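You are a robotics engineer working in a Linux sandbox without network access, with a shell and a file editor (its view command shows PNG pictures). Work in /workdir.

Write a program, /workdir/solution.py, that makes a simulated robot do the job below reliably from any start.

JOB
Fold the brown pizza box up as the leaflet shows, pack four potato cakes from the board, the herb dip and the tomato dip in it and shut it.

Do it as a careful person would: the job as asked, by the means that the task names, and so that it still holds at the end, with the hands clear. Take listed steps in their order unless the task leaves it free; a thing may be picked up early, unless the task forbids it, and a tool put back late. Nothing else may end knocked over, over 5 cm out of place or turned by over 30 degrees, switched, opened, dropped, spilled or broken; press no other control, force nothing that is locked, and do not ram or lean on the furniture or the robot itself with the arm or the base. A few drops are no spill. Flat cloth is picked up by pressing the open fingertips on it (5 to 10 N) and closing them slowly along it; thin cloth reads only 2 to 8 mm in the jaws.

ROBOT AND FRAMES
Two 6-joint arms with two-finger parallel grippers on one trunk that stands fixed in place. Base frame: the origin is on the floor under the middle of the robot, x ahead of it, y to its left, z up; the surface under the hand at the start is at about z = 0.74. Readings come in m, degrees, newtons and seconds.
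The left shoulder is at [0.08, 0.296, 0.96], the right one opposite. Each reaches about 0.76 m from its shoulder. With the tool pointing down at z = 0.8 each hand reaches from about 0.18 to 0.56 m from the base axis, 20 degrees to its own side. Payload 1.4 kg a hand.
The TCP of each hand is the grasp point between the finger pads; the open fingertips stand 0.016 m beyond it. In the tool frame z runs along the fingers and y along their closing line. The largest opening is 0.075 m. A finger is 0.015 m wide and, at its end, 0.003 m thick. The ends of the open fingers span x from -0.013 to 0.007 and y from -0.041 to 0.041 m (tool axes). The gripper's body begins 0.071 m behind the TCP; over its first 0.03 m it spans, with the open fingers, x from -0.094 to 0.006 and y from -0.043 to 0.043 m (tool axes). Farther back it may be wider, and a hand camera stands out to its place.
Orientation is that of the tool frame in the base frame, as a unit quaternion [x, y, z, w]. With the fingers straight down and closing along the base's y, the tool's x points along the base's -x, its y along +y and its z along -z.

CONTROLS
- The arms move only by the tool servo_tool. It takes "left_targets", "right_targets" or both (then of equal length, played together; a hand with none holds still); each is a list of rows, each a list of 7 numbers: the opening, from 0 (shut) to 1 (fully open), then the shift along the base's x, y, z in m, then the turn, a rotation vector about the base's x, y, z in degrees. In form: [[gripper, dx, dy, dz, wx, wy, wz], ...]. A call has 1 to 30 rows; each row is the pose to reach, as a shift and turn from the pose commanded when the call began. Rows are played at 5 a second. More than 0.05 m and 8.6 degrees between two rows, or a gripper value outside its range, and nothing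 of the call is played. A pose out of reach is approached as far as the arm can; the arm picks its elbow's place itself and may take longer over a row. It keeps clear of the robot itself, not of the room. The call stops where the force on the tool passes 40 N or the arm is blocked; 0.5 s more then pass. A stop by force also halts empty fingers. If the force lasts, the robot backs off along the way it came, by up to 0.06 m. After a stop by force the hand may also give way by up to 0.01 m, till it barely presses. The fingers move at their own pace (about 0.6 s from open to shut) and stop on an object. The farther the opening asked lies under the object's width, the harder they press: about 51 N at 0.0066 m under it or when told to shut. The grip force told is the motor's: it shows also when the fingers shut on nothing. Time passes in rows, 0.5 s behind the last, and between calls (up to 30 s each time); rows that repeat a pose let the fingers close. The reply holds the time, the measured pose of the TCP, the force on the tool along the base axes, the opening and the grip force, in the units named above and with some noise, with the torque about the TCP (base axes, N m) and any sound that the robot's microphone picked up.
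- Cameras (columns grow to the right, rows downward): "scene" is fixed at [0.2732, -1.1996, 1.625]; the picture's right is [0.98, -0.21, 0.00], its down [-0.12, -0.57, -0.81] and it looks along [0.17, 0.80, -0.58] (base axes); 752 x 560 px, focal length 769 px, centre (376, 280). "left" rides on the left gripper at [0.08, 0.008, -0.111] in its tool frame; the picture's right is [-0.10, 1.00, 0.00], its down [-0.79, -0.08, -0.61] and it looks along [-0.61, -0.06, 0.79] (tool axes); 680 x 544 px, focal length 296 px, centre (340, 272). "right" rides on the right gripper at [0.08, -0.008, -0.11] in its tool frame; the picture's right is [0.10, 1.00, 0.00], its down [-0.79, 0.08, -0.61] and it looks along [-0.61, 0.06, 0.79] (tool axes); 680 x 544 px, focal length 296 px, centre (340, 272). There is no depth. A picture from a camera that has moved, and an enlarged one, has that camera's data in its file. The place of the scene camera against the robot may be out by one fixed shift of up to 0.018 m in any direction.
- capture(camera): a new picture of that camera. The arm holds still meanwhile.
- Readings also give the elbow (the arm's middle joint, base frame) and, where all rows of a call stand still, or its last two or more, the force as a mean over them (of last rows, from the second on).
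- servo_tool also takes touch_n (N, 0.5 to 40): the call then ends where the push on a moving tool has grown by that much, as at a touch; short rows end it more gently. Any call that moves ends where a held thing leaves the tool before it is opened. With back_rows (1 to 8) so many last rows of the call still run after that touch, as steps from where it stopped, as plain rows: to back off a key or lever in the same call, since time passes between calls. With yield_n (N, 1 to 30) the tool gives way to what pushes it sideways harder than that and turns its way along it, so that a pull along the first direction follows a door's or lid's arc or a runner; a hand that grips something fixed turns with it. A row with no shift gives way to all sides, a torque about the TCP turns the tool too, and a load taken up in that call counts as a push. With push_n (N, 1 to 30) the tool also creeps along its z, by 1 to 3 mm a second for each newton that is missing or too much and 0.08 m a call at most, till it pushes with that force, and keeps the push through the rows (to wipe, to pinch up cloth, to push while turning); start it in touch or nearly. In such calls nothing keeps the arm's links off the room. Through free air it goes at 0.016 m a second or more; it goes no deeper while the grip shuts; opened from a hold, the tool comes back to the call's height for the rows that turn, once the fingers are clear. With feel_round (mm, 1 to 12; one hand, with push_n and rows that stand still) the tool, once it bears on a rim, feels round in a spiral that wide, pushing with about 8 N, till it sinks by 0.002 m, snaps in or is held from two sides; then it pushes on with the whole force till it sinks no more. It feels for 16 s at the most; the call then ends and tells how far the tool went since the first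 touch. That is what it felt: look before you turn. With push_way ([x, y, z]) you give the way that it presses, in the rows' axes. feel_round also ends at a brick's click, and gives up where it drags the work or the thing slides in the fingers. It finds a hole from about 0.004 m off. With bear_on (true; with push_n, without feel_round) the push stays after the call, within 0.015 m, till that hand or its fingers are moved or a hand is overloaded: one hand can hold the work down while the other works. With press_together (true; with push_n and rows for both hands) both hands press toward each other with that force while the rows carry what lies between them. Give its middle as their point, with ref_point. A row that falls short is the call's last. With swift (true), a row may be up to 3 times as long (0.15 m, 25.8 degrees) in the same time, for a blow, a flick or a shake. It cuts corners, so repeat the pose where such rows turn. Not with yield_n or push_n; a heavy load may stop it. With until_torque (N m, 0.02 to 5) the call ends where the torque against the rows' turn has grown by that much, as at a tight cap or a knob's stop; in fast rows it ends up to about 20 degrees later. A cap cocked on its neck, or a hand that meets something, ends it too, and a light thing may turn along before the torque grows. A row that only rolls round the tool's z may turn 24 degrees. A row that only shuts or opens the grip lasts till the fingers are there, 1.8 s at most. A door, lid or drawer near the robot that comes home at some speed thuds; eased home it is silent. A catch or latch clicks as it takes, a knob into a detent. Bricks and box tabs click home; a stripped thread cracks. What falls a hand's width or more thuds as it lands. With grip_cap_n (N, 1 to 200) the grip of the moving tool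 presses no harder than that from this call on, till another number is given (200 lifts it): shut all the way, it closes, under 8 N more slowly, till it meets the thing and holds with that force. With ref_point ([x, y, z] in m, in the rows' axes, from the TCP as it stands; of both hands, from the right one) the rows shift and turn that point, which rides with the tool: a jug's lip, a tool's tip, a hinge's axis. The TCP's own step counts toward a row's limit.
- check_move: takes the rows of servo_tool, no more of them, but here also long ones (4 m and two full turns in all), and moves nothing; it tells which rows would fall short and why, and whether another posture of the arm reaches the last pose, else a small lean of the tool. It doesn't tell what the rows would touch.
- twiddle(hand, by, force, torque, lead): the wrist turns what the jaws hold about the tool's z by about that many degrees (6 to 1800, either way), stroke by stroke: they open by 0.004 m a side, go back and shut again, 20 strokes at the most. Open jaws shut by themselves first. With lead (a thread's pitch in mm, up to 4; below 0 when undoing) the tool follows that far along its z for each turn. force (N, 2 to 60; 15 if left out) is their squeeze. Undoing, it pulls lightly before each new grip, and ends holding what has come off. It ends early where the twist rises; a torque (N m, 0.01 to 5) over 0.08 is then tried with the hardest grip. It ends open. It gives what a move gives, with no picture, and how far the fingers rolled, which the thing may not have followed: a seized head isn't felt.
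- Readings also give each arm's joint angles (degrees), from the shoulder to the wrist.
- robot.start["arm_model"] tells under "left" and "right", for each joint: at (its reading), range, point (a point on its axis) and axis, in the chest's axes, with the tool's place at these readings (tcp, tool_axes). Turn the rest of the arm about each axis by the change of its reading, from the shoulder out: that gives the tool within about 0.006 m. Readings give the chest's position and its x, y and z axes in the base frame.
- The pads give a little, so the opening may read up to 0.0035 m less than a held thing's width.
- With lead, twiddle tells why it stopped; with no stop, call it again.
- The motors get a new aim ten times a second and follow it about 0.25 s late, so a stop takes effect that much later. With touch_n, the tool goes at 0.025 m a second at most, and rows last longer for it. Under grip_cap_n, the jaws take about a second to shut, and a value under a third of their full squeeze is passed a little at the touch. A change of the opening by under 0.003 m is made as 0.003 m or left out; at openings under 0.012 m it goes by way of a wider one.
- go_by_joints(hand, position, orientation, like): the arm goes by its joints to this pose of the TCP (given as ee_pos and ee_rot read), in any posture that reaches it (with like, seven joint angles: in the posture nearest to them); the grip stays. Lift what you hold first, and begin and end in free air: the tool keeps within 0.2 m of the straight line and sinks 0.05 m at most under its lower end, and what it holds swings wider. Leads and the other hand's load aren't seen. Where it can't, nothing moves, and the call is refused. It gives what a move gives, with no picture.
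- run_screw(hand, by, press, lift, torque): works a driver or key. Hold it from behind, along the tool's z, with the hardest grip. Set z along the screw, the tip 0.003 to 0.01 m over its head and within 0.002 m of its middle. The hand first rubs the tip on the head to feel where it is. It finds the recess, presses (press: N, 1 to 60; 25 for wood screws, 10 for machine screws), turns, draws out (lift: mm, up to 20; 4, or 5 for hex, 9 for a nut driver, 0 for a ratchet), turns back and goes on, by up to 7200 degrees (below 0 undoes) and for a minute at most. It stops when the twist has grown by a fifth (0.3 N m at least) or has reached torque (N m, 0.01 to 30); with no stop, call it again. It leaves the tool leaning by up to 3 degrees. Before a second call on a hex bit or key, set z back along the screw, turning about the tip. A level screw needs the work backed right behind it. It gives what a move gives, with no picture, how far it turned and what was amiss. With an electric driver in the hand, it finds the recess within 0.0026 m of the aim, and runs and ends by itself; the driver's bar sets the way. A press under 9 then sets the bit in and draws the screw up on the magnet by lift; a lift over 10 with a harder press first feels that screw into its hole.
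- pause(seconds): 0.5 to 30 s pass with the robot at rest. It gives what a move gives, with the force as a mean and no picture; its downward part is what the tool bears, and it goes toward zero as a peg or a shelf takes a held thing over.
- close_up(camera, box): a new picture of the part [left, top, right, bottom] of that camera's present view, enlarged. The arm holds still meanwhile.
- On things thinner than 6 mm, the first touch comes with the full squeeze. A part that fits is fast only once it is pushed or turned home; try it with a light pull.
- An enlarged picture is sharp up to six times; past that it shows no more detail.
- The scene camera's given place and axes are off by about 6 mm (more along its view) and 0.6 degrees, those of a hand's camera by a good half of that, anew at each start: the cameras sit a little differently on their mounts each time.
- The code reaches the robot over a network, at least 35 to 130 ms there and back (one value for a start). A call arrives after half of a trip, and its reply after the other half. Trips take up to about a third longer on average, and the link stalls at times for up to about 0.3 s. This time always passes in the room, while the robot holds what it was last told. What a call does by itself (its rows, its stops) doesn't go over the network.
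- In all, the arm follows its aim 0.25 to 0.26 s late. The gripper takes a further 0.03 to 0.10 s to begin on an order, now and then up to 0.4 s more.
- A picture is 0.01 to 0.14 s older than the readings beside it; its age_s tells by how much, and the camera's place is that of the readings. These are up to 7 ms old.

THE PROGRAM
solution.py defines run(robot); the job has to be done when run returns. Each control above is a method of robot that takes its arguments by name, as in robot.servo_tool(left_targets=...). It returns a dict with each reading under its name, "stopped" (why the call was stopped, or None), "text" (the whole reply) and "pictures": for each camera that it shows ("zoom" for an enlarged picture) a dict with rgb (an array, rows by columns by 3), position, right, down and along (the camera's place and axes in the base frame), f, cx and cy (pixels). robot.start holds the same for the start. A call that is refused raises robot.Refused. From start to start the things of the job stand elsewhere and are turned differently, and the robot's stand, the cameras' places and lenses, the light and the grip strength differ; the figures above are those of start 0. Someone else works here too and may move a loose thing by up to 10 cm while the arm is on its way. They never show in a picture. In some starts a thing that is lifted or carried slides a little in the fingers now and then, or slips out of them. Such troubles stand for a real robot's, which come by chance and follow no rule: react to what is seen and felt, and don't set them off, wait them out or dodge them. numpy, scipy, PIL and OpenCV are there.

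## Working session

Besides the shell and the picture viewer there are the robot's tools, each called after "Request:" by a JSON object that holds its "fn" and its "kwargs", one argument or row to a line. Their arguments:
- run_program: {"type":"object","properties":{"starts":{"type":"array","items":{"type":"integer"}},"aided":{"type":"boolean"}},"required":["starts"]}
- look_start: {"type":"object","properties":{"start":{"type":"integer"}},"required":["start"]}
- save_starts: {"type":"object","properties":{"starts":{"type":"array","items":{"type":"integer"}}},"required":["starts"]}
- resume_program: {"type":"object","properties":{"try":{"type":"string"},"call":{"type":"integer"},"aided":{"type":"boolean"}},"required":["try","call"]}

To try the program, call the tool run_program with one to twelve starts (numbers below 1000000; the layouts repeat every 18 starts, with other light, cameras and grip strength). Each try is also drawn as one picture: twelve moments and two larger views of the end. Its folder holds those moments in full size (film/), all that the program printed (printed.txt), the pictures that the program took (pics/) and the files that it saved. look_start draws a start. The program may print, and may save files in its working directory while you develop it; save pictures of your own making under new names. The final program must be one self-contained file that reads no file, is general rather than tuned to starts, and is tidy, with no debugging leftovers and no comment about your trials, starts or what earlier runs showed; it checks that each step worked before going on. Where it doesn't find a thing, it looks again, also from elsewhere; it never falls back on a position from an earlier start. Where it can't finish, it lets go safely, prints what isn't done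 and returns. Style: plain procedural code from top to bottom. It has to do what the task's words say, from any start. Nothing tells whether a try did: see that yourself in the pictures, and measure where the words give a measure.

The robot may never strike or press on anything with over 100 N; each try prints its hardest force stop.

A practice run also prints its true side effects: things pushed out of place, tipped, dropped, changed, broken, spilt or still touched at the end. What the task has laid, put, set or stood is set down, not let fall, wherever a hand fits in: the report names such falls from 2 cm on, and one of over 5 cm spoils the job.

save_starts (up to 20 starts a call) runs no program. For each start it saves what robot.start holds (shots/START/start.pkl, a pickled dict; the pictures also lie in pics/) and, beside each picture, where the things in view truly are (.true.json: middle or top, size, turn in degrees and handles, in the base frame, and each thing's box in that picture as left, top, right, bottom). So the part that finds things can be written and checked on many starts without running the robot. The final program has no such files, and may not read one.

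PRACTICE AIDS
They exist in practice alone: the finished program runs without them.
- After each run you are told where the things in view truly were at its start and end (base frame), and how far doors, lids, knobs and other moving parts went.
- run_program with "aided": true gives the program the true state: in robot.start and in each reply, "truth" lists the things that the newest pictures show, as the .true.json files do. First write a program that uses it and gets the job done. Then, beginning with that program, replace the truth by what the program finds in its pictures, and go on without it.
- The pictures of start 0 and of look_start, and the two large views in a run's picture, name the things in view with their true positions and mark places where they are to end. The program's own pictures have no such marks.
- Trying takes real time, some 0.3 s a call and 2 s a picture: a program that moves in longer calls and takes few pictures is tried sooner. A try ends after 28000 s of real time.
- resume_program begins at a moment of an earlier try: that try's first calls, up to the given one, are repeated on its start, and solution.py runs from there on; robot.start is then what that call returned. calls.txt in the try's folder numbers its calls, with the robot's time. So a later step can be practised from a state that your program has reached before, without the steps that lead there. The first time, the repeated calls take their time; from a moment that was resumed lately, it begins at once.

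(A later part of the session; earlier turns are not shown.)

```bash
cd /workdir && ls && cat mk.sh && cat core.py
```

```text
L.pkl
LAY.pkl
core.py
dev.py
e1.py
e2.py
e3.py
e4.py
fold.py
front.py
last.sh
lid.py
look.py
mk.sh
offc.py
old
pack.py
pics
pr.sh
runs
see.py
sheet.py
shots
solution.py
start0
t10.py
t11.py
t12.py
t4.py
t5.py
t5b.py
t9.py
tools.py
v
#!/bin/bash
# mk.sh driver.py [state.pkl]
cat core.py see.py look.py fold.py front.py lid.py pack.py dev.py "$1" > solution.py
if [ -n "$2" ]; then python -c "
import zlib,base64;print('BLOB=%r'%base64.b64encode(zlib.compress(open('$2','rb').read())).decode())" >> solution.py; fi
cat >> solution.py <<'Y'
_run=run
def run(robot):
    robot=Spy(robot)
    if 'BLOB' in globals(): restore(robot,BLOB)
    try: _run(robot)
    except Failed as e: print('FAILED',e)
Y
import re
from contextlib import suppress
import numpy as np
import cv2
from types import SimpleNamespace as Bag
from scipy.ndimage import map_coordinates
from scipy.optimize import least_squares
from scipy.spatial.transform import Rotation as Rot

HANDS = ('left', 'right')
UP = np.array([0, 0, 1.])
USED = [0, 1, 3, 4, 5, 6]
FRICTION = np.array([.35, 1.2, .9, .75, .75, .75])
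STIFFNESS = np.radians([80, 80, 80, 10, 10, 10])
SAG = np.array([0, 0, 0, 5.7, 6.9, 0])
DROOP = np.array([0, 0, 0, 4.3, 3.1, 3.1])
TABLE = .74
W = Bag()


class Failed(Exception):
    """The job cannot be finished."""


class Hitch(Failed):
    """A move was refused or cut short; the step may be tried again."""


def unit(v):
    v = np.asarray(v, float)
    return v / np.linalg.norm(v)


def rot(axis, deg):
    x, y, z = unit(axis)
    K = np.array([[0, -z, y], [z, 0, -x], [-y, x, 0]])
    return np.eye(3) + np.sin(np.radians(deg)) * K + (1 - np.cos(np.radians(deg))) * K @ K


def rotvec(R):
    return Rot.from_matrix(R).as_rotvec()


def lean(towards, deg):
    return unit(towards) * np.sin(np.radians(deg)) - UP * np.cos(np.radians(deg))


def tool(z, y):
    z = unit(z)
    y = unit(y - z * (y @ z))
    return np.column_stack([np.cross(y, z), y, z])


def tip(opening=0, finger=0, back=0):
    return np.array([0, finger * opening * .0375, .016 - back])


def weight_levers(p, R, axes, points):
    return (axes * np.cross(p + R @ [-.04, 0, -.09] - points, -UP)).sum(1)


def forward(model, q, droop=True):
    """Tool position and axes, joint axes and points on them, at these joint readings."""
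    if droop and model.droop.any():
        q = q + model.droop * weight_levers(*forward(model, q, False))
    R, t, axes, points = np.eye(3), np.zeros(3), [], []
    for axis, point, angle in zip(model.axes, model.points, q - model.zero):
        axes.append(R @ axis)
        points.append(R @ point + t)
        Q = rot(axis, angle)
        t, R = t + R @ (point - Q @ point), R @ Q
    return R @ model.tcp + t, R @ model.tool, np.array(axes), np.array(points)


def inverse(model, p, R, q, steps=40, slack=0):
    for _ in range(steps):
        p0, R0, axes, points = forward(model, q)
        e = np.r_[p - p0, .2 * rotvec(R @ R0.T)]
        if np.abs(e).max() < 2e-5:
            break
        J = np.vstack([np.cross(axes, p0 - points).T, .2 * axes.T])
        dq = np.degrees(np.linalg.solve(J.T @ J + 1e-5 * np.eye(6), J.T @ e))
        q = np.clip(q + dq * min(1, 25 / np.abs(dq).max()), model.limits[:, 0] - slack, model.limits[:, 1] + slack)
    return q, np.linalg.norm(e)


def corrected(model, errors):
    """The arm as it truly is, given the errors of its six joints' zeros and the shift and tilt of its foot."""
    Q, foot = Rot.from_rotvec([*errors[9:11], 0]).as_matrix(), np.r_[model.points[0, :2], TABLE]
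    points = (np.vstack([model.points, model.tcp]) - foot) @ Q.T + foot + errors[6:9]
    return Bag(zero=model.zero - errors[:6], axes=model.axes @ Q.T, points=points[:6], tcp=points[6], tool=Q @ model.tool, limits=model.limits, droop=DROOP)


def read_pose(h):
    return np.array(W.reply[h + '_ee_pos']), Rot.from_quat(W.reply[h + '_ee_rot']).as_matrix()


def read_joints(h):
    return inverse(W.arm[h].told, *read_pose(h), np.array(W.reply[h + '_joint angles'])[USED], slack=10)[0]


def true_pose(h):
    return forward(W.arm[h].true, read_joints(h))[:2]


def fingertip(h, finger=0):
    p, R = true_pose(h)
    return p + R @ tip(width(h) / .075, finger)


def width(h):
    return W.reply[h + '_gripper_width']


def force(h):
    return np.array(W.reply[h + '_wrist_force'])


def adopt(h):
    """Plan on from where the arm really is."""
    a = W.arm[h]
    a.q, a.slip, a.trim, a.push = read_joints(h), np.zeros(6), np.zeros(6), np.zeros(3)
    a.p, a.R = true_pose(h)


def regain(h):
    """After a stop the commanded pose is only roughly known; in free air, command a known one."""
    a = W.arm[h]
    if a.lost:
        joints = list(W.reply[h + '_joint angles'])
        W.reply = W.robot.go_by_joints(hand=h, position=a.sent[0].tolist(), orientation=Rot.from_matrix(a.sent[1]).as_quat().tolist(), like=joints)
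        a.lost = False


def set_up(robot):
    W.robot, W.reply, W.arm, W.clicks = robot, robot.start, {}, 0
    for h in HANDS:
        m, chest = robot.start['arm_model'][h], np.array([0, 0, .96])
        told = Bag(zero=np.array(m['at'])[USED], points=np.array(m['point'])[USED] + chest, axes=np.array([unit(m['axis'][j]) for j in USED]),
                   limits=np.array(m['range'])[USED], tcp=np.array(m['tcp']) + chest, tool=Rot.from_matrix(np.array(m['tool_axes']).T).as_matrix(), droop=np.zeros(6))
        W.arm[h] = Bag(told=told, true=told, foot=told.points[0], mount=np.zeros(6), g=min(1, width(h) / .075), sent=read_pose(h), lost=False)
        adopt(h)
        (p, R), (camera_p, camera_R) = read_pose(h), picture_pose(robot.start['pictures'][h])
        W.arm[h].camera_p, W.arm[h].camera_R = R.T @ (camera_p - p), R.T @ camera_R


def way(at=None, R=None, g=None, push=None, lever=0, ref=None, n=1, step=.025, turn=5):
    return Bag(at=at, R=R, g=g, push=push, lever=lever, ref=tip() if ref is None else ref, n=n, step=step, turn=turn)


def between(p0, R0, p1, R1, n):
    w = rotvec(R1 @ R0.T)
    return [(p0 + (p1 - p0) * k / n, Rot.from_rotvec(w * k / n).as_matrix() @ R0) for k in range(1, n + 1)]


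def row_count(p0, R0, p1, R1, step, turn):
    return int(np.ceil(max(np.linalg.norm(p1 - p0) / step, np.degrees(np.linalg.norm(rotvec(R1 @ R0.T))) / turn, 1e-9)))


def plan(h, ways):
    a = W.arm[h]
    p, R, g, push, q, rows = a.p, a.R, a.g, a.push, a.q, []
    for w in ways:
        start = p + R @ w.ref
        goal, R1 = start if w.at is None else np.asarray(w.at, float), R if w.R is None else w.R
        push1 = push if w.push is None else np.asarray(w.push, float)
        g = g if w.g is None else w.g
        n = max(w.n, row_count(start, R, goal, R1, w.step, w.turn))
        for k, (point, Rk) in enumerate(between(start, R, goal, R1, n), 1):
            p = point - Rk @ w.ref
            q, miss = inverse(a.true, p, Rk, q)
            rows.append(Bag(p=p, R=Rk, q=q, g=g, push=push + (push1 - push) * k / n, point=point + w.lever, miss=miss))
        R, push = R1, push1
    return rows


def command(h, row):
    a = W.arm[h]
    a.slip = np.clip(a.slip + (row.q - a.q) / (.08 + .08 * np.linalg.norm(row.push)), -1, 1)
    a.q, a.p, a.R, a.g, a.push = row.q, row.p, row.R, row.g, row.push
    p, R, axes, points = forward(a.true, row.q, False)
    load = (axes * np.cross(row.point - points, row.push)).sum(1) / STIFFNESS
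    sag = SAG * weight_levers(p, R, axes, points) + [0, .1, .1, 0, 0, 0]
    return forward(a.told, np.clip(row.q + a.trim + a.slip * FRICTION - sag + load, a.told.limits[:, 0] + .2, a.told.limits[:, 1] - .2))[:2]


def play(plans, holding=False, **options):
    """Send the planned rows, once the robot has confirmed that it can follow them."""
    last, rows, origin = {h: W.arm[h].sent for h in plans}, {h: [] for h in plans}, []
    for k in range(max(map(len, plans.values()))):
        goals = {h: command(h, v[min(k, len(v) - 1)]) for h, v in plans.items()}
        parts = max(row_count(*last[h], *goals[h], .048, 8.3) for h in plans)
        for h in plans:
            rows[h] += [(*pose, W.arm[h].g) for pose in between(*last[h], *goals[h], parts)]
        origin += [k] * parts
        last = goals
    done = 0
    while done < len(origin):
        targets = {h: np.array([[g, *(p - W.arm[h].sent[0]), *np.degrees(rotvec(R @ W.arm[h].sent[1].T))] for p, R, g in v[done:done + 30]])
                   for h, v in rows.items()}
        count = min(np.argmax(np.r_[np.linalg.norm(t[:, 4:], axis=1), 180] > 150) for t in targets.values())
        targets = {h + '_targets': t[:count].tolist() for h, t in targets.items()}
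        verdict = W.robot.check_move(**targets)['text']
        if 'short' in verdict:
            for h in plans:
                adopt(h)
            raise Hitch(verdict)
        W.reply = W.robot.servo_tool(**targets, **options)
        for h, v in rows.items():
            W.arm[h].sent = v[done + count - 1][:2]
        W.clicks += 'click' in W.reply['text']
        trace()  #DEV
        if W.reply['stopped'] or 'out of reach' in W.reply['text']:
            for h in HANDS:
                adopt(h)
                W.arm[h].sent, W.arm[h].lost = read_pose(h), True
            row = re.search(r'stopped in row (\d+).*left the tool', W.reply['text'])
            if row and not holding:
                k = origin[min(done + int(row[1]), len(origin) - 1)]
                return play({h: v[min(k, len(v) - 1):] for h, v in plans.items()}, **options)
            raise Hitch(W.reply['stopped'] or 'a move fell short')
        done += count


def go(left=None, right=None, **options):
    plans = {h: plan(h, w if isinstance(w, list) else [w]) for h, w in zip(HANDS, (left, right)) if w is not None}
    for h, v in plans.items():
        if max(r.miss for r in v) > .004:
            raise Hitch(f'a move is out of the {h} hand\'s reach')
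    play(plans, **options)


def move(h, *ways, **options):
    go(**{h: list(ways)}, **options)


def trim(h, gain=1):
    """Lean the command against whatever keeps the arm off its planned pose; a gain of 0 takes that back."""
    a, q = W.arm[h], read_joints(h)
    a.trim, a.q = a.trim + gain * (a.q - q) if gain else np.zeros(6), q


def solve(h, point, R, ref=None):
    """Joint angles that put the tool's point ref at point, and how far they miss."""
    p = point - R @ (tip() if ref is None else ref)
    a = W.arm[h]
    bearing = np.degrees(np.arctan2(p[1] - a.foot[1], p[0] - a.foot[0]))
    seed = np.array([bearing, 50, 70, 40, 90, 0.])
    R0 = forward(a.told, seed)[1]
    x = R0.T @ R[:, 0]
    seed[5] = np.clip(np.degrees(np.arctan2(x[1], x[0])), -110, 110)
    return inverse(a.true, p, R, seed, 80)


def easier(h, point, R):
    """R or R rolled by half a turn, whichever leaves the wrist more room."""
    options = [R, R @ np.diag([-1., -1, 1])]
    cost = [miss * 1e4 + abs(q[5]) for q, miss in (solve(h, point, o) for o in options)]
    return options[int(np.argmin(cost))]


def room(h, point, R, ref=None):
    """Degrees left to the nearest joint limit at this pose; negative where it is out of reach."""
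    q, miss = solve(h, point, R, ref)
    limits = W.arm[h].told.limits
    return -miss * 500 if miss > .0005 else min((q - limits[:, 0]).min(), (limits[:, 1] - q).min())


def travel_rows(h, point, R, g=None, ref=None):
    a = W.arm[h]
    goal, miss = solve(h, point, R, ref)
    if miss > .002:
        raise Hitch(f'the {h} hand cannot reach {np.round(point, 3)}')
    start = a.q
    n = int(np.abs(goal - start).max() / 6) + 1
    rows = []
    for k in range(1, n + 1):
        q = start + (goal - start) * k / n
        p, Rk = forward(a.true, q)[:2]
        rows.append(Bag(p=p, R=Rk, q=q, g=a.g if g is None else g, push=np.zeros(3), point=p, miss=0))
    return rows + rows[-1:] * 2


def travel(h, point, R, g=None, ref=None):
    regain(h)
    play({h: travel_rows(h, point, R, g, ref)})
```

```bash
cd /workdir && cat look.py fold.py front.py dev.py e1.py e2.py e4.py
```

```text
# ---------------------------------------------------------------- looking round

DOWN = tool(-UP, np.array([0, 1., 0]))
PARKED = {'left': np.array([.3, .36, .94]), 'right': np.array([.24, -.55, .94])}
# Fingertip x, y, z, then the bearing that the fingers lean towards, their lean and the hand's roll.
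SURVEY = {
    'left': [(.42, .15, .86, -90, 20, 0), (.34, -.05, .86, -45, 40, -45), (.3, -.12, .88, -90, 40, 45), (.38, -.15, .88, 0, 40, -45),
             (.34, -.05, .86, 0, 40, -135), (.42, -.08, .88, -90, 20, -135), (.34, 0, .87, -135, 40, -90), (.36, .1, .88, 0, 0, -70),
             (.47, .1, .88, -20, 10, 0), (.42, .12, .86, -45, 40, -45)],
    'right': [(.38, -.5, .86, 90, 20, -45), (.38, -.5, .88, 45, 40, 45), (.4, -.4, .86, -45, 30, 90), (.3, -.15, .9, -45, 40, 135), (.4, -.2, .87, 0, 0, 70),
              (.38, -.35, .86, 180, 20, 0), (.4, -.3, .86, 0, 30, -45), (.32, -.08, .86, 0, 0, -45), (.38, -.2, .87, 90, 35, -90)]}


def posture(bearing, tilt, roll):
    return rot(np.cross(rot(UP, bearing)[:, 0], UP), tilt) @ rot(UP, roll) @ DOWN


def heading(v):
    return np.degrees(np.arctan2(v[1], v[0]))


def wrap(angle):
    return (angle + 180) % 360 - 180


def on_box(x, y, z=0):
    return W.box.c + W.box.B @ [x, y, z]


def upright(h, point, roll=0, easy=.44):
    """The hand rolled so far from the arm's own direction, and upright unless it has to lean forward to reach the point."""
    offset = (point - W.arm[h].foot)[:2]
    return posture(heading(offset), np.clip((np.linalg.norm(offset) - easy) / .0035, 0, 38), heading(offset) + roll)


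def rise(h, height):
    """Lift the hand till both fingertips are this far above the table."""
    a = W.arm[h]
    lowest = min((a.p + a.R @ tip(a.g, finger))[2] for finger in (-1, 1))
    if lowest < TABLE + height - .005:
        move(h, way(a.p + a.R @ tip() + UP * (TABLE + height - lowest), push=0 * UP))


def park(h):
    if np.linalg.norm(W.arm[h].p - PARKED[h]) > .05:
        rise(h, .1)
        travel(h, PARKED[h], posture(0, 0, -50 if h == 'right' else 0), 0)


def look_down(h, over, facing, height=.13):
    """A view from about above this point, the camera facing that way."""
    foot = W.arm[h].foot * [1, 1, 0]
    offset = (over + facing * .08 - foot) * [1, 1, 0]
    point = foot + unit(offset) * np.clip(np.linalg.norm(offset), .22, .52) + UP * (TABLE + height)
    rise(h, .08)
    travel(h, point, upright(h, point, np.clip(wrap(heading(facing) - heading(offset)), -108, 108), .42), 0)
    return develop(take_view(h))


def observe(y=0, worked=(), h='right', far=False):
    """Look at the box from two sides, about this far along it, and update its pose and the worked creases' angles."""
    for distance, turn, height in ((.04, 9, .13), (.15, 39, .15), (.15, 39, .13), (.2, 60, .18))[far:]:
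        way_on = 1 if y > .1 else -1
        stations = [(on_box(0, y - .12 * way_on), W.box.B[:, 1] * way_on), (on_box(.14, y), -W.box.B[:, 0])]
        stations.sort(key=lambda station: station[1] @ W.arm[h].R[:, 0])
        found = fit_box([look_down(h, *station, height) for station in stations], W.box, worked, distance, turn)
        sure = len(found.hits) > max(60, .62 * len(found.tried))
        W.box = new_box(*found.box.c[:2], found.box.yaw, {**W.box.angle, **{name: found.box.angle[name] for name in worked if sure}})
        seen(found, worked)  #DEV
        if sure:
            return
    raise Failed('the box is not seen in the shape it should have')


def survey():
    """Look at the flat blank from all round: this calibrates the arms and finds the blank, the table's edge and the food."""
    for attempt in range(3):
        views = []
        for h in HANDS:
            park(h)
        before = take_view('scene')
        for h in HANDS:
            for x, y, z, *turn in SURVEY[h]:
                travel(h, np.array([x, y, z]), posture(*turn), 0)
                views.append(take_view(h))
            park(h)
        after = take_view('scene')
        W.gain = {camera: table_colour([v for v in views + [after] if v.camera == camera]) for camera in (*HANDS, 'scene')}
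        rough = search([develop(v) for v in views], new_box(.47, -.2, 180), .2, np.arange(-75, 76, 5))
        first, last = (search([develop(v)], rough, .14, np.arange(-30, 31, 2)) for v in (before, after))
        undisturbed = np.linalg.norm(first.c - last.c) < .009 and abs(first.yaw - last.yaw) < 3
        W.box = calibrate(views, rough) if undisturbed else None
        if W.box:
            W.edge = table_edge(views)
            W.food = merge_food([item for v in views for item in find_food(v, TABLE + .008)])
            return
    raise Failed('the flat box is not found')


# ---------------------------------------------------------------- moving the box about

def reach_over(h, point, R, opening, ref=None, height=.085):
    a = W.arm[h]
    if np.linalg.norm(a.p - point) > .1 or a.R[:, 1] @ R[:, 1] < .8:
        rise(h, min(.1, point[2] + height - TABLE))
        travel(h, point + UP * height, R, opening / .075, ref)


def let_go():
    for h in HANDS[::-1] * 3:
        if W.arm[h].p[2] < TABLE + .11:
            with suppress(Hitch):
                trim(h, 0)
                move(h, way(g=min(1, width(h) / .075 + .3), push=0 * UP, n=4))
                rise(h, .12)


def try_to(step, *args):
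    """Carry out a step; after a hitch, free the hands so that it can be tried anew."""
    try:
        step(*args)
        return True
    except Hitch as hitch:
        print('HITCH', step.__name__, str(hitch)[:150])  #DEV
        let_go()
        return False


def radius(h, point):
    return np.linalg.norm((point - W.arm[h].foot)[:2])


def drag(start, end, press=8):
    """Press the shut fingertips on the card and draw it along."""
    h = min(HANDS, key=lambda h: max(radius(h, start), radius(h, end)) + .08 * (h == 'left'))
    park(HANDS[h == 'left'])
    R = upright(h, max(start, end, key=lambda p: radius(h, p)))
    reach_over(h, start, R, 0)
    move(h, way(start + UP * .015, R, 0), way(n=1), way(start + UP * .003, n=2), way(push=-press * UP, n=3))
    landed = fingertip(h)
    move(h, way(end + UP * .003, push=-press * UP + .4 * press * unit(end - start), step=.012), way(n=2))
    end = end + (end - start - fingertip(h) + landed) * [1, 1, 0]
    move(h, way(end + UP * .003, n=2), way(n=2), way(push=0 * UP, n=3), way(end + UP * .08))
    if h == 'left':
        park(h)


def swing(goal):
    """Turn the flat blank by drawing one of its ends; it pivots about a point beyond its middle."""
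    box, turn = W.box, wrap(goal.yaw - W.box.yaw)
    by_lid = turn * (goal.c[0] - box.c[0] - .03) > 0
    pivot, handles = (-.03, [(.115, .3), (.06, .372), (0, .372)]) if by_lid else (.21, [(.075, -.19), (0, -.19), (-.075, -.19)])
    centre = np.array([(on_box(0, pivot) - goal.B[:, 1] * pivot)[0], goal.c[1], TABLE])
    paths = [(on_box(*spot), centre + goal.B @ [*spot, 0]) for spot in handles]
    drag(*next((p for p in paths if min(p[0][0], p[1][0]) > max(W.edge + .015, .28)), paths[-1]))


def carry(goal):
    """Take the box by its near side and slide it to the goal."""
    h, grip = 'right', np.array([.0965 + .03 / np.tan(np.radians(W.box.angle['near side'])), .02, .03])
    start, end = on_box(*grip), goal.c + goal.B @ grip
    R = easier(h, start, tool(-UP, W.box.B[:, 0]))
    reach_over(h, start, R, .05, height=.06)
    move(h, way(start + UP * .04, R, .6), way(start), way(n=1), way(g=0, n=6), grip_cap_n=35)
    move(h, way(start + UP * .004), way(end + UP * .004, goal.B @ W.box.B.T @ R, step=.015, turn=4), way(end, n=2))
    move(h, way(g=.5, n=3), way(end + UP * .05))


def place_box(x, y, along=0, slack=.015):
    goal = new_box(x, y, 181)
    for attempt in range(9):
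        square = abs(wrap(goal.yaw - W.box.yaw)) < 4
        if square and np.linalg.norm(goal.c - W.box.c) < slack + .002 * attempt:
            return
        if W.box.angle['near side'] > 70:
            try_to(carry, goal)
        elif square:
            try_to(drag, on_box(0, .06), on_box(0, .06) + goal.c - W.box.c)
        else:
            try_to(swing, goal)
        W.box = new_box(*goal.c[:2], goal.yaw, W.box.angle) if square or W.box.angle['near side'] > 70 else W.box
        observe(along, far=not square)
    raise Failed('the box cannot be brought to its working place')


# ---------------------------------------------------------------- creasing flaps

# Where along its crease a flap is worked, its length, and the hand's tilt for lifting it and for folding it over.
FLAPS = {'inner wall': (0, .0502, 48, 0), 'near side': (.04, .0511, 42, 33), 'far side': (.04, .0511, 55, 38),
         'near wing': (.25, .04, 42, 33), 'far wing': (.25, .04, 48, 38), 'flap': (0, .041, 48, 38)}


def hand_turn(out, roll, slant, tilt):
    """The hand astride a crease: closing across it, slanted along it, tilted about it with the fingers pointing out."""
    return rot(np.cross(out, UP), tilt) @ tool(-UP, roll * out) @ rot([0, 1, 0], -slant)


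def best_roll(h, point, out, tilts):
    return max((1, -1), key=lambda roll: min(room(h, point, hand_turn(out, roll, 0, tilt)) for tilt in tilts))


def stance(name):
    """How the right hand stands to a flap, tilting no farther than the arm allows."""
    _, pivot, out, _ = PANELS[name]
    along, length, tilt, steep = FLAPS[name]
    crease, out = on_box(pivot[0], pivot[1] + along), W.box.B @ [*out, 0]
    roll = best_roll('right', crease, out, (0, 25))
    if name == 'flap':
        crease = crease + hand_turn(out, roll, 0, 0)[:, 0] * .04
    most = lambda wish, inside: next((t for t in range(wish, 20, -3) if room('right', crease - out * inside, hand_turn(out, roll, 0, t)) > 2), 20)
    radial = unit((crease - W.arm['right'].foot) * [1, 1, 0]) @ out
    return Bag(crease=crease, out=out, roll=roll, length=length, angle=max(0, W.box.angle[name]), tilt=most(tilt, .012), steep=most(steep, .05),
               radial=radial, inward=-out * (1 - .3 * max(radial, 0)))


def lift_stroke(s, tilt, inside=.012, press=20):
    """One fingertip holds the card down inside the crease; the other catches the flap's edge, and the hand rocks back."""
    h, height = 'right', s.length * np.sin(np.radians(s.angle))

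    def pose(tilt, w=None, **k):
        b = np.radians(max(tilt, 0))
        t = b + np.arcsin(min(1, (height + inside * np.sin(b)) / s.length))
        w = w or inside * np.cos(b) + s.length * np.cos(t - b)
        return way(s.crease + s.out * (shift - inside) + UP * .003, hand_turn(s.out, s.roll, 0, tilt), ref=tip(w / .075, -s.roll), **k)

    shift = .002 * s.radial
    opening = min(.075, inside + s.length * np.cos(np.radians(s.angle)) + .012)
    start = pose(-2.5, opening)
    reach_over(h, start.at, start.R, opening, start.ref)
    move(h, way(start.at + UP * .01, start.R, opening / .075, ref=start.ref), way(n=3), pose(-2.5, opening, n=2), way(push=-press * UP, n=5), way(n=1),
         pose(-2.5, g=0, push=-press * UP + 3 * s.inward, lever=s.out * opening / 2, n=3), way(n=3), grip_cap_n=12)
    rp('close', h)  #DEV
    move(h, *[pose(b, push=-np.interp(b, (24, 42), (press, 13)) * UP + np.interp(b, (24, 42), (3, 1)) * s.inward) for b in np.arange(0, tilt + 1, 3)], way(n=1))
    rp('rot', h)  #DEV
    p, R = true_pose(h)
    shift = (p + R @ tip(width(h) / .075, -s.roll) - s.crease) @ s.out + inside - .002
    end = pose(-2.5, opening)
    move(h, pose(tilt, opening, g=opening / .075, push=-4 * UP, n=4), way(end.at + UP * .012, push=0 * UP, ref=end.ref, n=2), way(end.at + UP * .02, end.R, ref=end.ref))


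def straddle(s, inside, angle):
    """Tilt and opening of a hand whose inner fingertip stands inside the crease while its outer finger holds the flap at this angle."""
    t = np.radians(angle)
    if angle < 90 + s.steep:
        b = np.radians(np.interp(angle, (55, 80 + s.steep), (3, s.steep)))
        return np.degrees(b), min(.075, (inside + s.length * np.cos(t)) * np.cos(b) + (s.length * np.sin(t) - .003) * np.sin(b) + .0015 * np.sin(t - b))
    b = np.radians(s.steep)
    r = np.interp(angle, (90 + s.steep, 170), (inside * np.sin(b) + .003 * np.cos(b), min(s.length - .009, inside - .01)))
    across, up = inside + r * np.cos(t) + .0015 * np.sin(t), r * np.sin(t) - .0015 * np.cos(t) - .003
    return np.degrees(np.arctan2(up, across)), np.hypot(across, up)


def fold_over(s, inside, goal, press=15):
    """With one fingertip pressed on the card inside the crease, draw the raised flap over to the goal and let it spring back."""
    def pose(tilt, w, lift=0, drawn=0, **k):
        point = s.crease + s.out * (shift - inside - drawn) + UP * (.003 + .003 * np.sin(np.radians(tilt)) + lift)
        return way(point, hand_turn(s.out, s.roll, 0, tilt), w / .075, ref=tip(w / .075, -s.roll), **k)

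    h, shift = 'right', .005 * s.radial
    start = pose(3, .075, .06)
    reach_over(h, start.at, start.R, .075, start.ref, .03)
    move(h, start, way(n=4), grip_cap_n=30)
    for attempt in range(3):
        move(h, pose(3, .075, .008), way(n=2), pose(3, .075, n=2), pose(3, .075, push=-press * UP, n=4), way(n=1))
        p, R = true_pose(h)
        landed = (s.crease - p - R @ tip(1, -s.roll)) @ s.out
        if abs(landed - inside) < .003 or attempt == 2:
            break
        move(h, pose(3, .075, push=0 * UP, n=3), pose(3, .075, .01))
        shift += landed - inside
    drawn = lambda a: np.interp(a, (90, 150), (0, .006))
    move(h, *[pose(*straddle(s, landed, a), drawn=drawn(a), push=-press * UP + np.interp(a, (s.angle, 110, 145, 170), (1.5, 4, 4, 2)) * s.inward)
              for a in np.arange(goal, s.angle, -5)[::-1]], way(n=12))
    rp('over', h)  #DEV
    move(h, *[pose(*straddle(s, landed, a), drawn=drawn(goal), push=-np.interp(a, (90, goal), (8, press)) * UP) for a in np.arange(goal - 10, 85, -10)],
         pose(5, .075, drawn=drawn(goal), push=-5 * UP, n=2), pose(3, .075, .005, drawn(goal), push=0 * UP, n=2), pose(3, .075, .07, drawn(goal)))


def raise_flap(name, x, y, goal, least):
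    """Work a flap, with the box at (x, y), till it stays at the goal angle by itself."""
    is_side, along, folds, smooth = 'side' in name, {'inner wall': -.19, 'flap': .37}.get(name, .25 * ('wing' in name)), 0, True
    for attempt in range(14):
        if W.box.angle[name] >= goal or folds >= 3 and W.box.angle[name] >= least:
            return
        place_box(x, y, along, .015 if smooth else .006)
        s = stance(name)
        if s.angle < (40 if is_side else 55):
            smooth = try_to(lift_stroke, s, 15 if name == 'flap' and s.angle > 35 else s.tilt)
            W.box.angle[name] += 15
        else:
            inside = min(.057 if is_side else .052, .066 - s.length * np.cos(np.radians(s.angle)))
            smooth = try_to(fold_over, s, inside, (158 if is_side else 168) if inside > .037 else 137)
            W.box.angle[name], folds = goal, folds + 1
        observe(along, [name])
    if W.box.angle[name] < least:
        raise Failed(f'the {name} does not stay up')


def bend_ear(name, goal=166):
    """Pinch the ear from above, swing it far in about its crease and bring it back to square."""
    h, side, end = 'right', (1 if 'near' in name else -1), (1 if 'back' in name else -1)
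    B, begin, hinge = W.box.B, np.clip(W.box.angle[name], 0, 90), on_box(side * .0965, end * .0985, .036)
    leaning = B[:, 0] * side * .043 * np.cos(np.radians(W.box.angle[PANELS[name][0]]))

    def pose(turn, roll, shift=0, **k):
        Q = rot(UP * side * end, turn)
        return way(hinge + Q @ B @ [0, end * .043, 0] + shift, Q @ tool(-UP, roll * B[:, 0]), turn=8, **k)

    roll = max((1, -1), key=lambda r: min(room(h, pose(a, r).at, pose(a, r).R) for a in (begin, goal / 2, goal)))
    start = pose(begin, roll, leaning)
    reach_over(h, start.at, start.R, .035, start.ref, .05)
    move(h, way(start.at + UP * .04, start.R, .45), start, way(n=2), way(g=.1, n=2), pose(begin, roll, g=0, n=3), way(n=2), grip_cap_n=35)
    lever = lambda a: on_box(side * .0965, 0) - pose(a, roll).at
    move(h, *[pose(a, roll, push=-3.5 * UP, lever=lever(a)) for a in [*np.arange(goal, begin, -7.5)[::-1], *[goal] * 6]])
    rp('bent', h)  #DEV
    move(h, *[pose(a, roll, push=0 * UP) for a in np.linspace(goal, 90, 11)[1:]], way(g=.3, n=3), way(pose(90, roll).at + UP * .05))


def fold_ear(name, x, y):
    for attempt in range(3):
        place_box(x, y)
        try_to(bend_ear, name)
        W.box.angle[name] = 86
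        observe(.11 if 'back' in name else -.11, [name])
        if W.box.angle[name] > 70:
            return
    raise Failed(f'the {name} does not stay in')


# ---------------------------------------------------------------- the front wall

FRONT = ['front wall', 'wall top', 'inner wall']
# Stages of the roll: the angle of the front wall and of the two creases above it, the hand's tilt, and the jaws' spare width once they span the wall.
ROLL = [(12, 8, 44, None), (30, 12, 47, None), (45, 17, 48, None), (55, 23, 46, None), (62, 31, 45, None), (62, 32, 45, .018), (67, 42, 44, .004),
        (72, 54, 36, 0), (79, 63, 26, 0), (85, 72, 14, 0), (89, 81, 4, 0), (90, 90, 0, 0)]


def hold_down(h, spot, press):
    R = easier(h, spot, hand_turn(W.box.B[:, 1] * (1 if h == 'left' else -1), 1, 0, 22))
    reach_over(h, spot, R, .002, height=.1)
    move(h, way(spot + UP * .015, R, 0), way(n=1), way(spot + UP * .003, n=2), way(push=-press * UP, n=4))


def curl(*angles):
    """Where (outward, up) from the front crease the finger meets the inner wall's outer face, and that face's normal."""
    a = np.radians(np.cumsum(angles))
    normal = np.array([np.sin(a[2]), -np.cos(a[2])])
    return np.array([np.cos(a), np.sin(a)]) @ [.051, .0069, .038] + HALF * normal, normal


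def front_pose(point, tilt, w=0, push=(0, 0)):
    """The left hand with its inner fingertip at this point (outward, up) from the front crease."""
    out = -W.box.B[:, 1]
    roll = max((1, -1), key=lambda r: hand_turn(out, r, 0, 0)[:, 0] @ W.box.B[:, 0])
    return way(on_box(.055, -.1015 - point[0], HALF + point[1]), hand_turn(out, roll, 22, -tilt), w / .075, push[0] * out + push[1] * UP, ref=tip(w / .075, -roll), step=.012)


def roll_pose(wall, top, tilt, spare):
    point, normal = curl(wall, top, top)
    t, a = np.radians([tilt, wall])
    point = point + normal * .003 * np.clip(np.cos(np.radians(tilt - wall - 2 * top)), 0, 1)
    w = 0 if spare is None else (HALF - point @ [np.sin(a), -np.cos(a)]) / np.sin(a + t) + spare
    push = -normal * .15 * min(.4 * top + 9.5, .6 * top) - np.array([np.interp(top, (36, 60, 90), (0, 4, 3)), 0])
    return front_pose(point, tilt, w, push * (top < 85))


def roll_through(stages):
    for stage in stages:
        move('left', roll_pose(*stage), way(n=1))
        rp(f'roll{stage[:2]} e{sq((W.box.B.T@(true_pose("left")[0]-W.arm["left"].p)*1000).round().astype(int))}', 'left')  #DEV
        if stage[0] > 40 and stage[3] != .018:
            trim('left', .7)
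    trim('left', 0)


def scoop_front():
    """While the right hand holds the box down, the left slides under the inner wall and pushes the front wall up."""
    hold_down('right', on_box(.035, .025), 15)
    start = front_pose((.122, .009), 42)
    reach_over('left', start.at, start.R, 0, start.ref, .07)
    move('left', start, way(n=2), front_pose((.09, .009), 42, push=(-1, 0)), grip_cap_n=40)
    roll_through(ROLL[:5])
    move('left', roll_pose(*ROLL[2]), front_pose((.075, .065), 47), front_pose((.11, .1), 47))


def roll_front():
    """The left hand rolls the inner wall over the ears and pinches it to the front wall; the right presses the rim till the tabs click."""
    angles = [W.box.angle[name] for name in FRONT]
    stages = [stage for stage in ROLL if stage[0] + 2 * stage[1] > min(sum(angles), 180)]
    point, normal = curl(*angles)
    start = front_pose(point + normal * .02, stages[0][2], roll_pose(*stages[0]).g * .075)
    hold_down('right', on_box(.035, .025), 15)
    reach_over('left', start.at, start.R, start.g * .075, start.ref, .06)
    move('left', start, way(n=2), grip_cap_n=40)
    roll_through(stages)
    move('left', way(g=0, n=12), grip_cap_n=14)
    rp('pinch', 'left')  #DEV
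    press_rim(-.07)


def press_rim(x):
    h, spot, inward = 'right', on_box(x, -.0945, .058), W.box.B[:, 1]
    R = max((tool(lean(-inward, 15), roll * W.box.B[:, 0]) for roll in (1, -1)), key=lambda R: R[:, 0] @ inward)
    move(h, way(push=0 * UP, n=3), way(W.arm[h].p + UP * .07))
    travel(h, spot + inward * .05 + UP * .03, R, 0)
    move(h, way(spot + UP * .015), way(n=2), way(spot, n=2), way(push=-5 * UP, n=2))
    clicks = W.clicks
    for press in (12, 18, 24, 29, 34):
        move(h, way(push=-press * UP, n=2), way(n=2))
        rp(f'press{press}', h)  #DEV
        if W.clicks > clicks:
            break
    move(h, way(push=0 * UP, n=3), way(spot + UP * .02), way(spot + inward * .05 + UP * .05))


def clear_hands():
    move('left', way(g=1, push=0 * UP, n=6))
    park('left')
    rise('right', .1)


def raise_front(x, y):
    for attempt in range(4):
        raise_flap('inner wall', x, y, 30, 22)
        place_box(x, y, -.1)
        try_to(scoop_front)
        park('left')
        W.box.angle.update(zip(FRONT, (28, 10, 28)))
        observe(-.13, FRONT[::2])
        if W.box.angle['front wall'] > 15:
            return
        W.box.angle['wall top'] = 0
        observe(-.19, FRONT[::2])
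    raise Failed('the front wall does not stay up')


def latch_front(x, y):
    for attempt in range(4):
        place_box(x, y, -.05, .01)
        clicks = W.clicks
        try_to(roll_front)
        clear_hands()
        W.box.angle.update(zip(FRONT, (90, 90, 90) if W.clicks > clicks else (50, 45, 70)))
        observe(-.1, FRONT[:1] if W.clicks > clicks else FRONT)
        if W.box.angle['front wall'] > 82 and W.box.angle['inner wall'] > 80:
            W.box.angle.update({name: 89 for name in NAMES[1:10]})
            return
    raise Failed('the front wall does not click home')
np.set_printoptions(precision=3,suppress=True,linewidth=200)
import pickle,os
TR={};HIDE=[];LOUD=[0];GAUGE=[np.eye(3),np.zeros(3)];NV=[0]
def trace():
    r=W.reply;note(r)
    extra=[l for l in r['text'].split('\n') if not any(k in l.split(':')[0] for k in('clock','_ee_','_force','mean force','_torque','_width','_joint angles','_elbow','joints allow','chest','stops so far'))]
    if extra: print(f"{r['clock']:.0f} EXTRA",[e[:160] for e in extra])
def note(r):
    for t in r.get('truth') or []: TR[t['name'].replace('brown pizza box ','')]=t
    W.last_truth=r.get('truth') or []
def sq(a): return ','.join(map(str,a))
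def short(n): return ''.join(w[0] for w in n.split())
TN=lambda n:{'flap':'lid flap'}.get(n,n.replace('near','right').replace('far','left'))
def tbox():
    b=TR.get('brown pizza box')
    if not b: return W.box.c,W.box.B
    return GAUGE[0]@[*b['centre'][:2],.74]+GAUGE[1],GAUGE[0]@rot(UP,b['yaw'])
def gauge():
    GAUGE[:]=np.eye(3),np.zeros(3);c,B=tbox();Q=W.box.B@B.T;GAUGE[:]=Q,W.box.c-Q@c
def angles():
    b=TR.get('brown pizza box')
    if not b: return ''
    return (f"TILT{b['tilt']:.0f} " if b['tilt']>1 else '')+' '.join(f"{short(t['name'][16:])}={t['now']:.0f}" for t in sorted(W.last_truth,key=lambda t:t['name']) if abs(t.get('now',0))>2.5 and not any(k in t['name'] for k in HIDE))
def seen(f,worked):
    c,B=tbox();NV[0]=W.robot.n;save()
    print(f"{W.reply['clock']:.0f} see{NV[0]} @{sq((f.box.c[:2]*1000).round().astype(int))},{f.box.yaw:.0f} d{sq(((f.box.c-c)[:2]*1000).round().astype(int))},{heading(B.T@f.box.B[:,0]):.1f} {len(f.hits)}/{len(f.tried)}",*[f"{short(n)}={f.box.angle[n]:.0f}" for n in worked],'|',angles())
    ims=[]
    for v,e in zip(f.views,f.edges):
        im=v.rgb.copy()
        for P in panel_corners(f.box):
            if ((P-v.p)@v.R[:,2]).min()>.02: cv2.polylines(im,[np.round((project(v,(P[::2]+P[1::2])/2)-.5)*16).astype(np.int32)],True,(0,0,255),1,cv2.LINE_AA,4)
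        for u in e.pixel: cv2.circle(im,tuple(np.round((u-.5)*16).astype(int)),20,(255,0,0),-1,cv2.LINE_AA,4)
        ims.append(im)
    cv2.imwrite(f'see{NV[0]}.jpg',np.hstack(ims)[...,::-1])
def zoom(P,size):
    if not hasattr(W,'scene0'): W.scene0=W.robot.capture(camera='scene')['pictures']['scene']
    p=W.scene0;d=np.asarray(P)-p['position'];z=d@p['along'];u,v=p['cx']+p['f']*(d@p['right'])/z,p['cy']+p['f']*(d@p['down'])/z
    w=size/2*p['f']/z;hh=w*560/752;u=np.clip(u,w,752-w);v=np.clip(v,hh,560-hh)
    note(W.robot.close_up(camera='scene',box=[int(u-w),int(v-hh),int(u+w),int(v+hh)]))
def rp(t,h,level=1):
    if level>LOUD[0]: return
    g=width(h)/.075;p,R=true_pose(h);c,B=tbox();f=lambda v:sq((B.T@(p+R@v-c)*1000).round(0).astype(int))
    print(f"{W.reply['clock']:.0f}   {t} {h[0]}",f(tip(g,-1)),f(tip(g,1)),'z',sq((B.T@R[:,2]*100).round(0).astype(int)),f"w{width(h)*1000:.0f} g{W.reply[h+'_finger_force']:.0f}",'F',sq((B.T@force(h)).round(0).astype(int)),angles())
class Spy:
    def __init__(s,r): s.r=r;s.n=0;s.start=r.start;s.Refused=r.Refused
    def __getattr__(s,k):
        def f(**a):
            s.n+=1;r=getattr(s.r,k)(**a)
            if k=='capture': note(r)
            return r
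        return f
def save():
    d={k:v for k,v in vars(W).items() if k not in('robot','scene0')};d['reply']={k:v for k,v in W.reply.items() if k not in('pictures','arm_model')}
    pickle.dump((d,GAUGE,TR,NV,W.robot.n),open(f'st{W.robot.n}.pkl','wb'))
def mark(name):
    save();print('MARK',name,W.robot.n,round(W.reply['clock']))
def restore(robot,blob):
    import base64,zlib
    d,g,tr,nv,n=pickle.loads(zlib.decompress(base64.b64decode(blob)));vars(W).update(d);GAUGE[:]=g;TR.update(tr);NV[:]=nv
    for a in W.arm.values(): a.lost=getattr(a,'lost',True)
    W.clicks=0;W.robot=robot;robot.n=n;W.reply=d.get('reply',robot.start)
def run(robot):
    set_up(robot);note(robot.start);survey();gauge();print(W.edge,[(f.kind,f.at[:2]) for f in W.food]);mark('cal')
    LOUD[0]=1
    observe()
    for spot,shift in (((.06,.372),(-.06,0)),((.08,-.2),(.05,0)),((0,.37),(-.06,0)),((.12,.31),(-.06,0)),((.123,-.13),(.03,-.03))):
        a=on_box(*spot);b0=W.box
        drag(a,np.r_[shift,0]);observe();print(spot,shift,'moved',(on_box(*spot)-a)[:2],'turned',W.box.yaw-b0.yaw)
def run(robot):
    LOUD[0]=1;HIDE.extend(['wall top','inner'])
    y=min(-.28,min(f.at[1] for f in W.food)-.305);near=max(.405,W.edge+.1)
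    raise_flap('near side',near,y,80.5,74);mark('near')
    raise_flap('far side',.385,y,80.5,74);mark('far')
    for name in('far front ear','far back ear'): fold_ear(name,.385,y)
    for name in('near front ear','near back ear'): fold_ear(name,near,y)
    mark('ears')
def run(robot):
    LOUD[0]=1;HIDE.extend(['ear'])
    food=min(f.at[1] for f in W.food);y=min(-.28,food-.305);x=max(.39,W.edge+.065)
    for n in NAMES[3:7]: W.box.angle[n]=86
    raise_front(x,y);mark('up')
    latch_front(x,min(-.18,food-.205));mark('latched')
```

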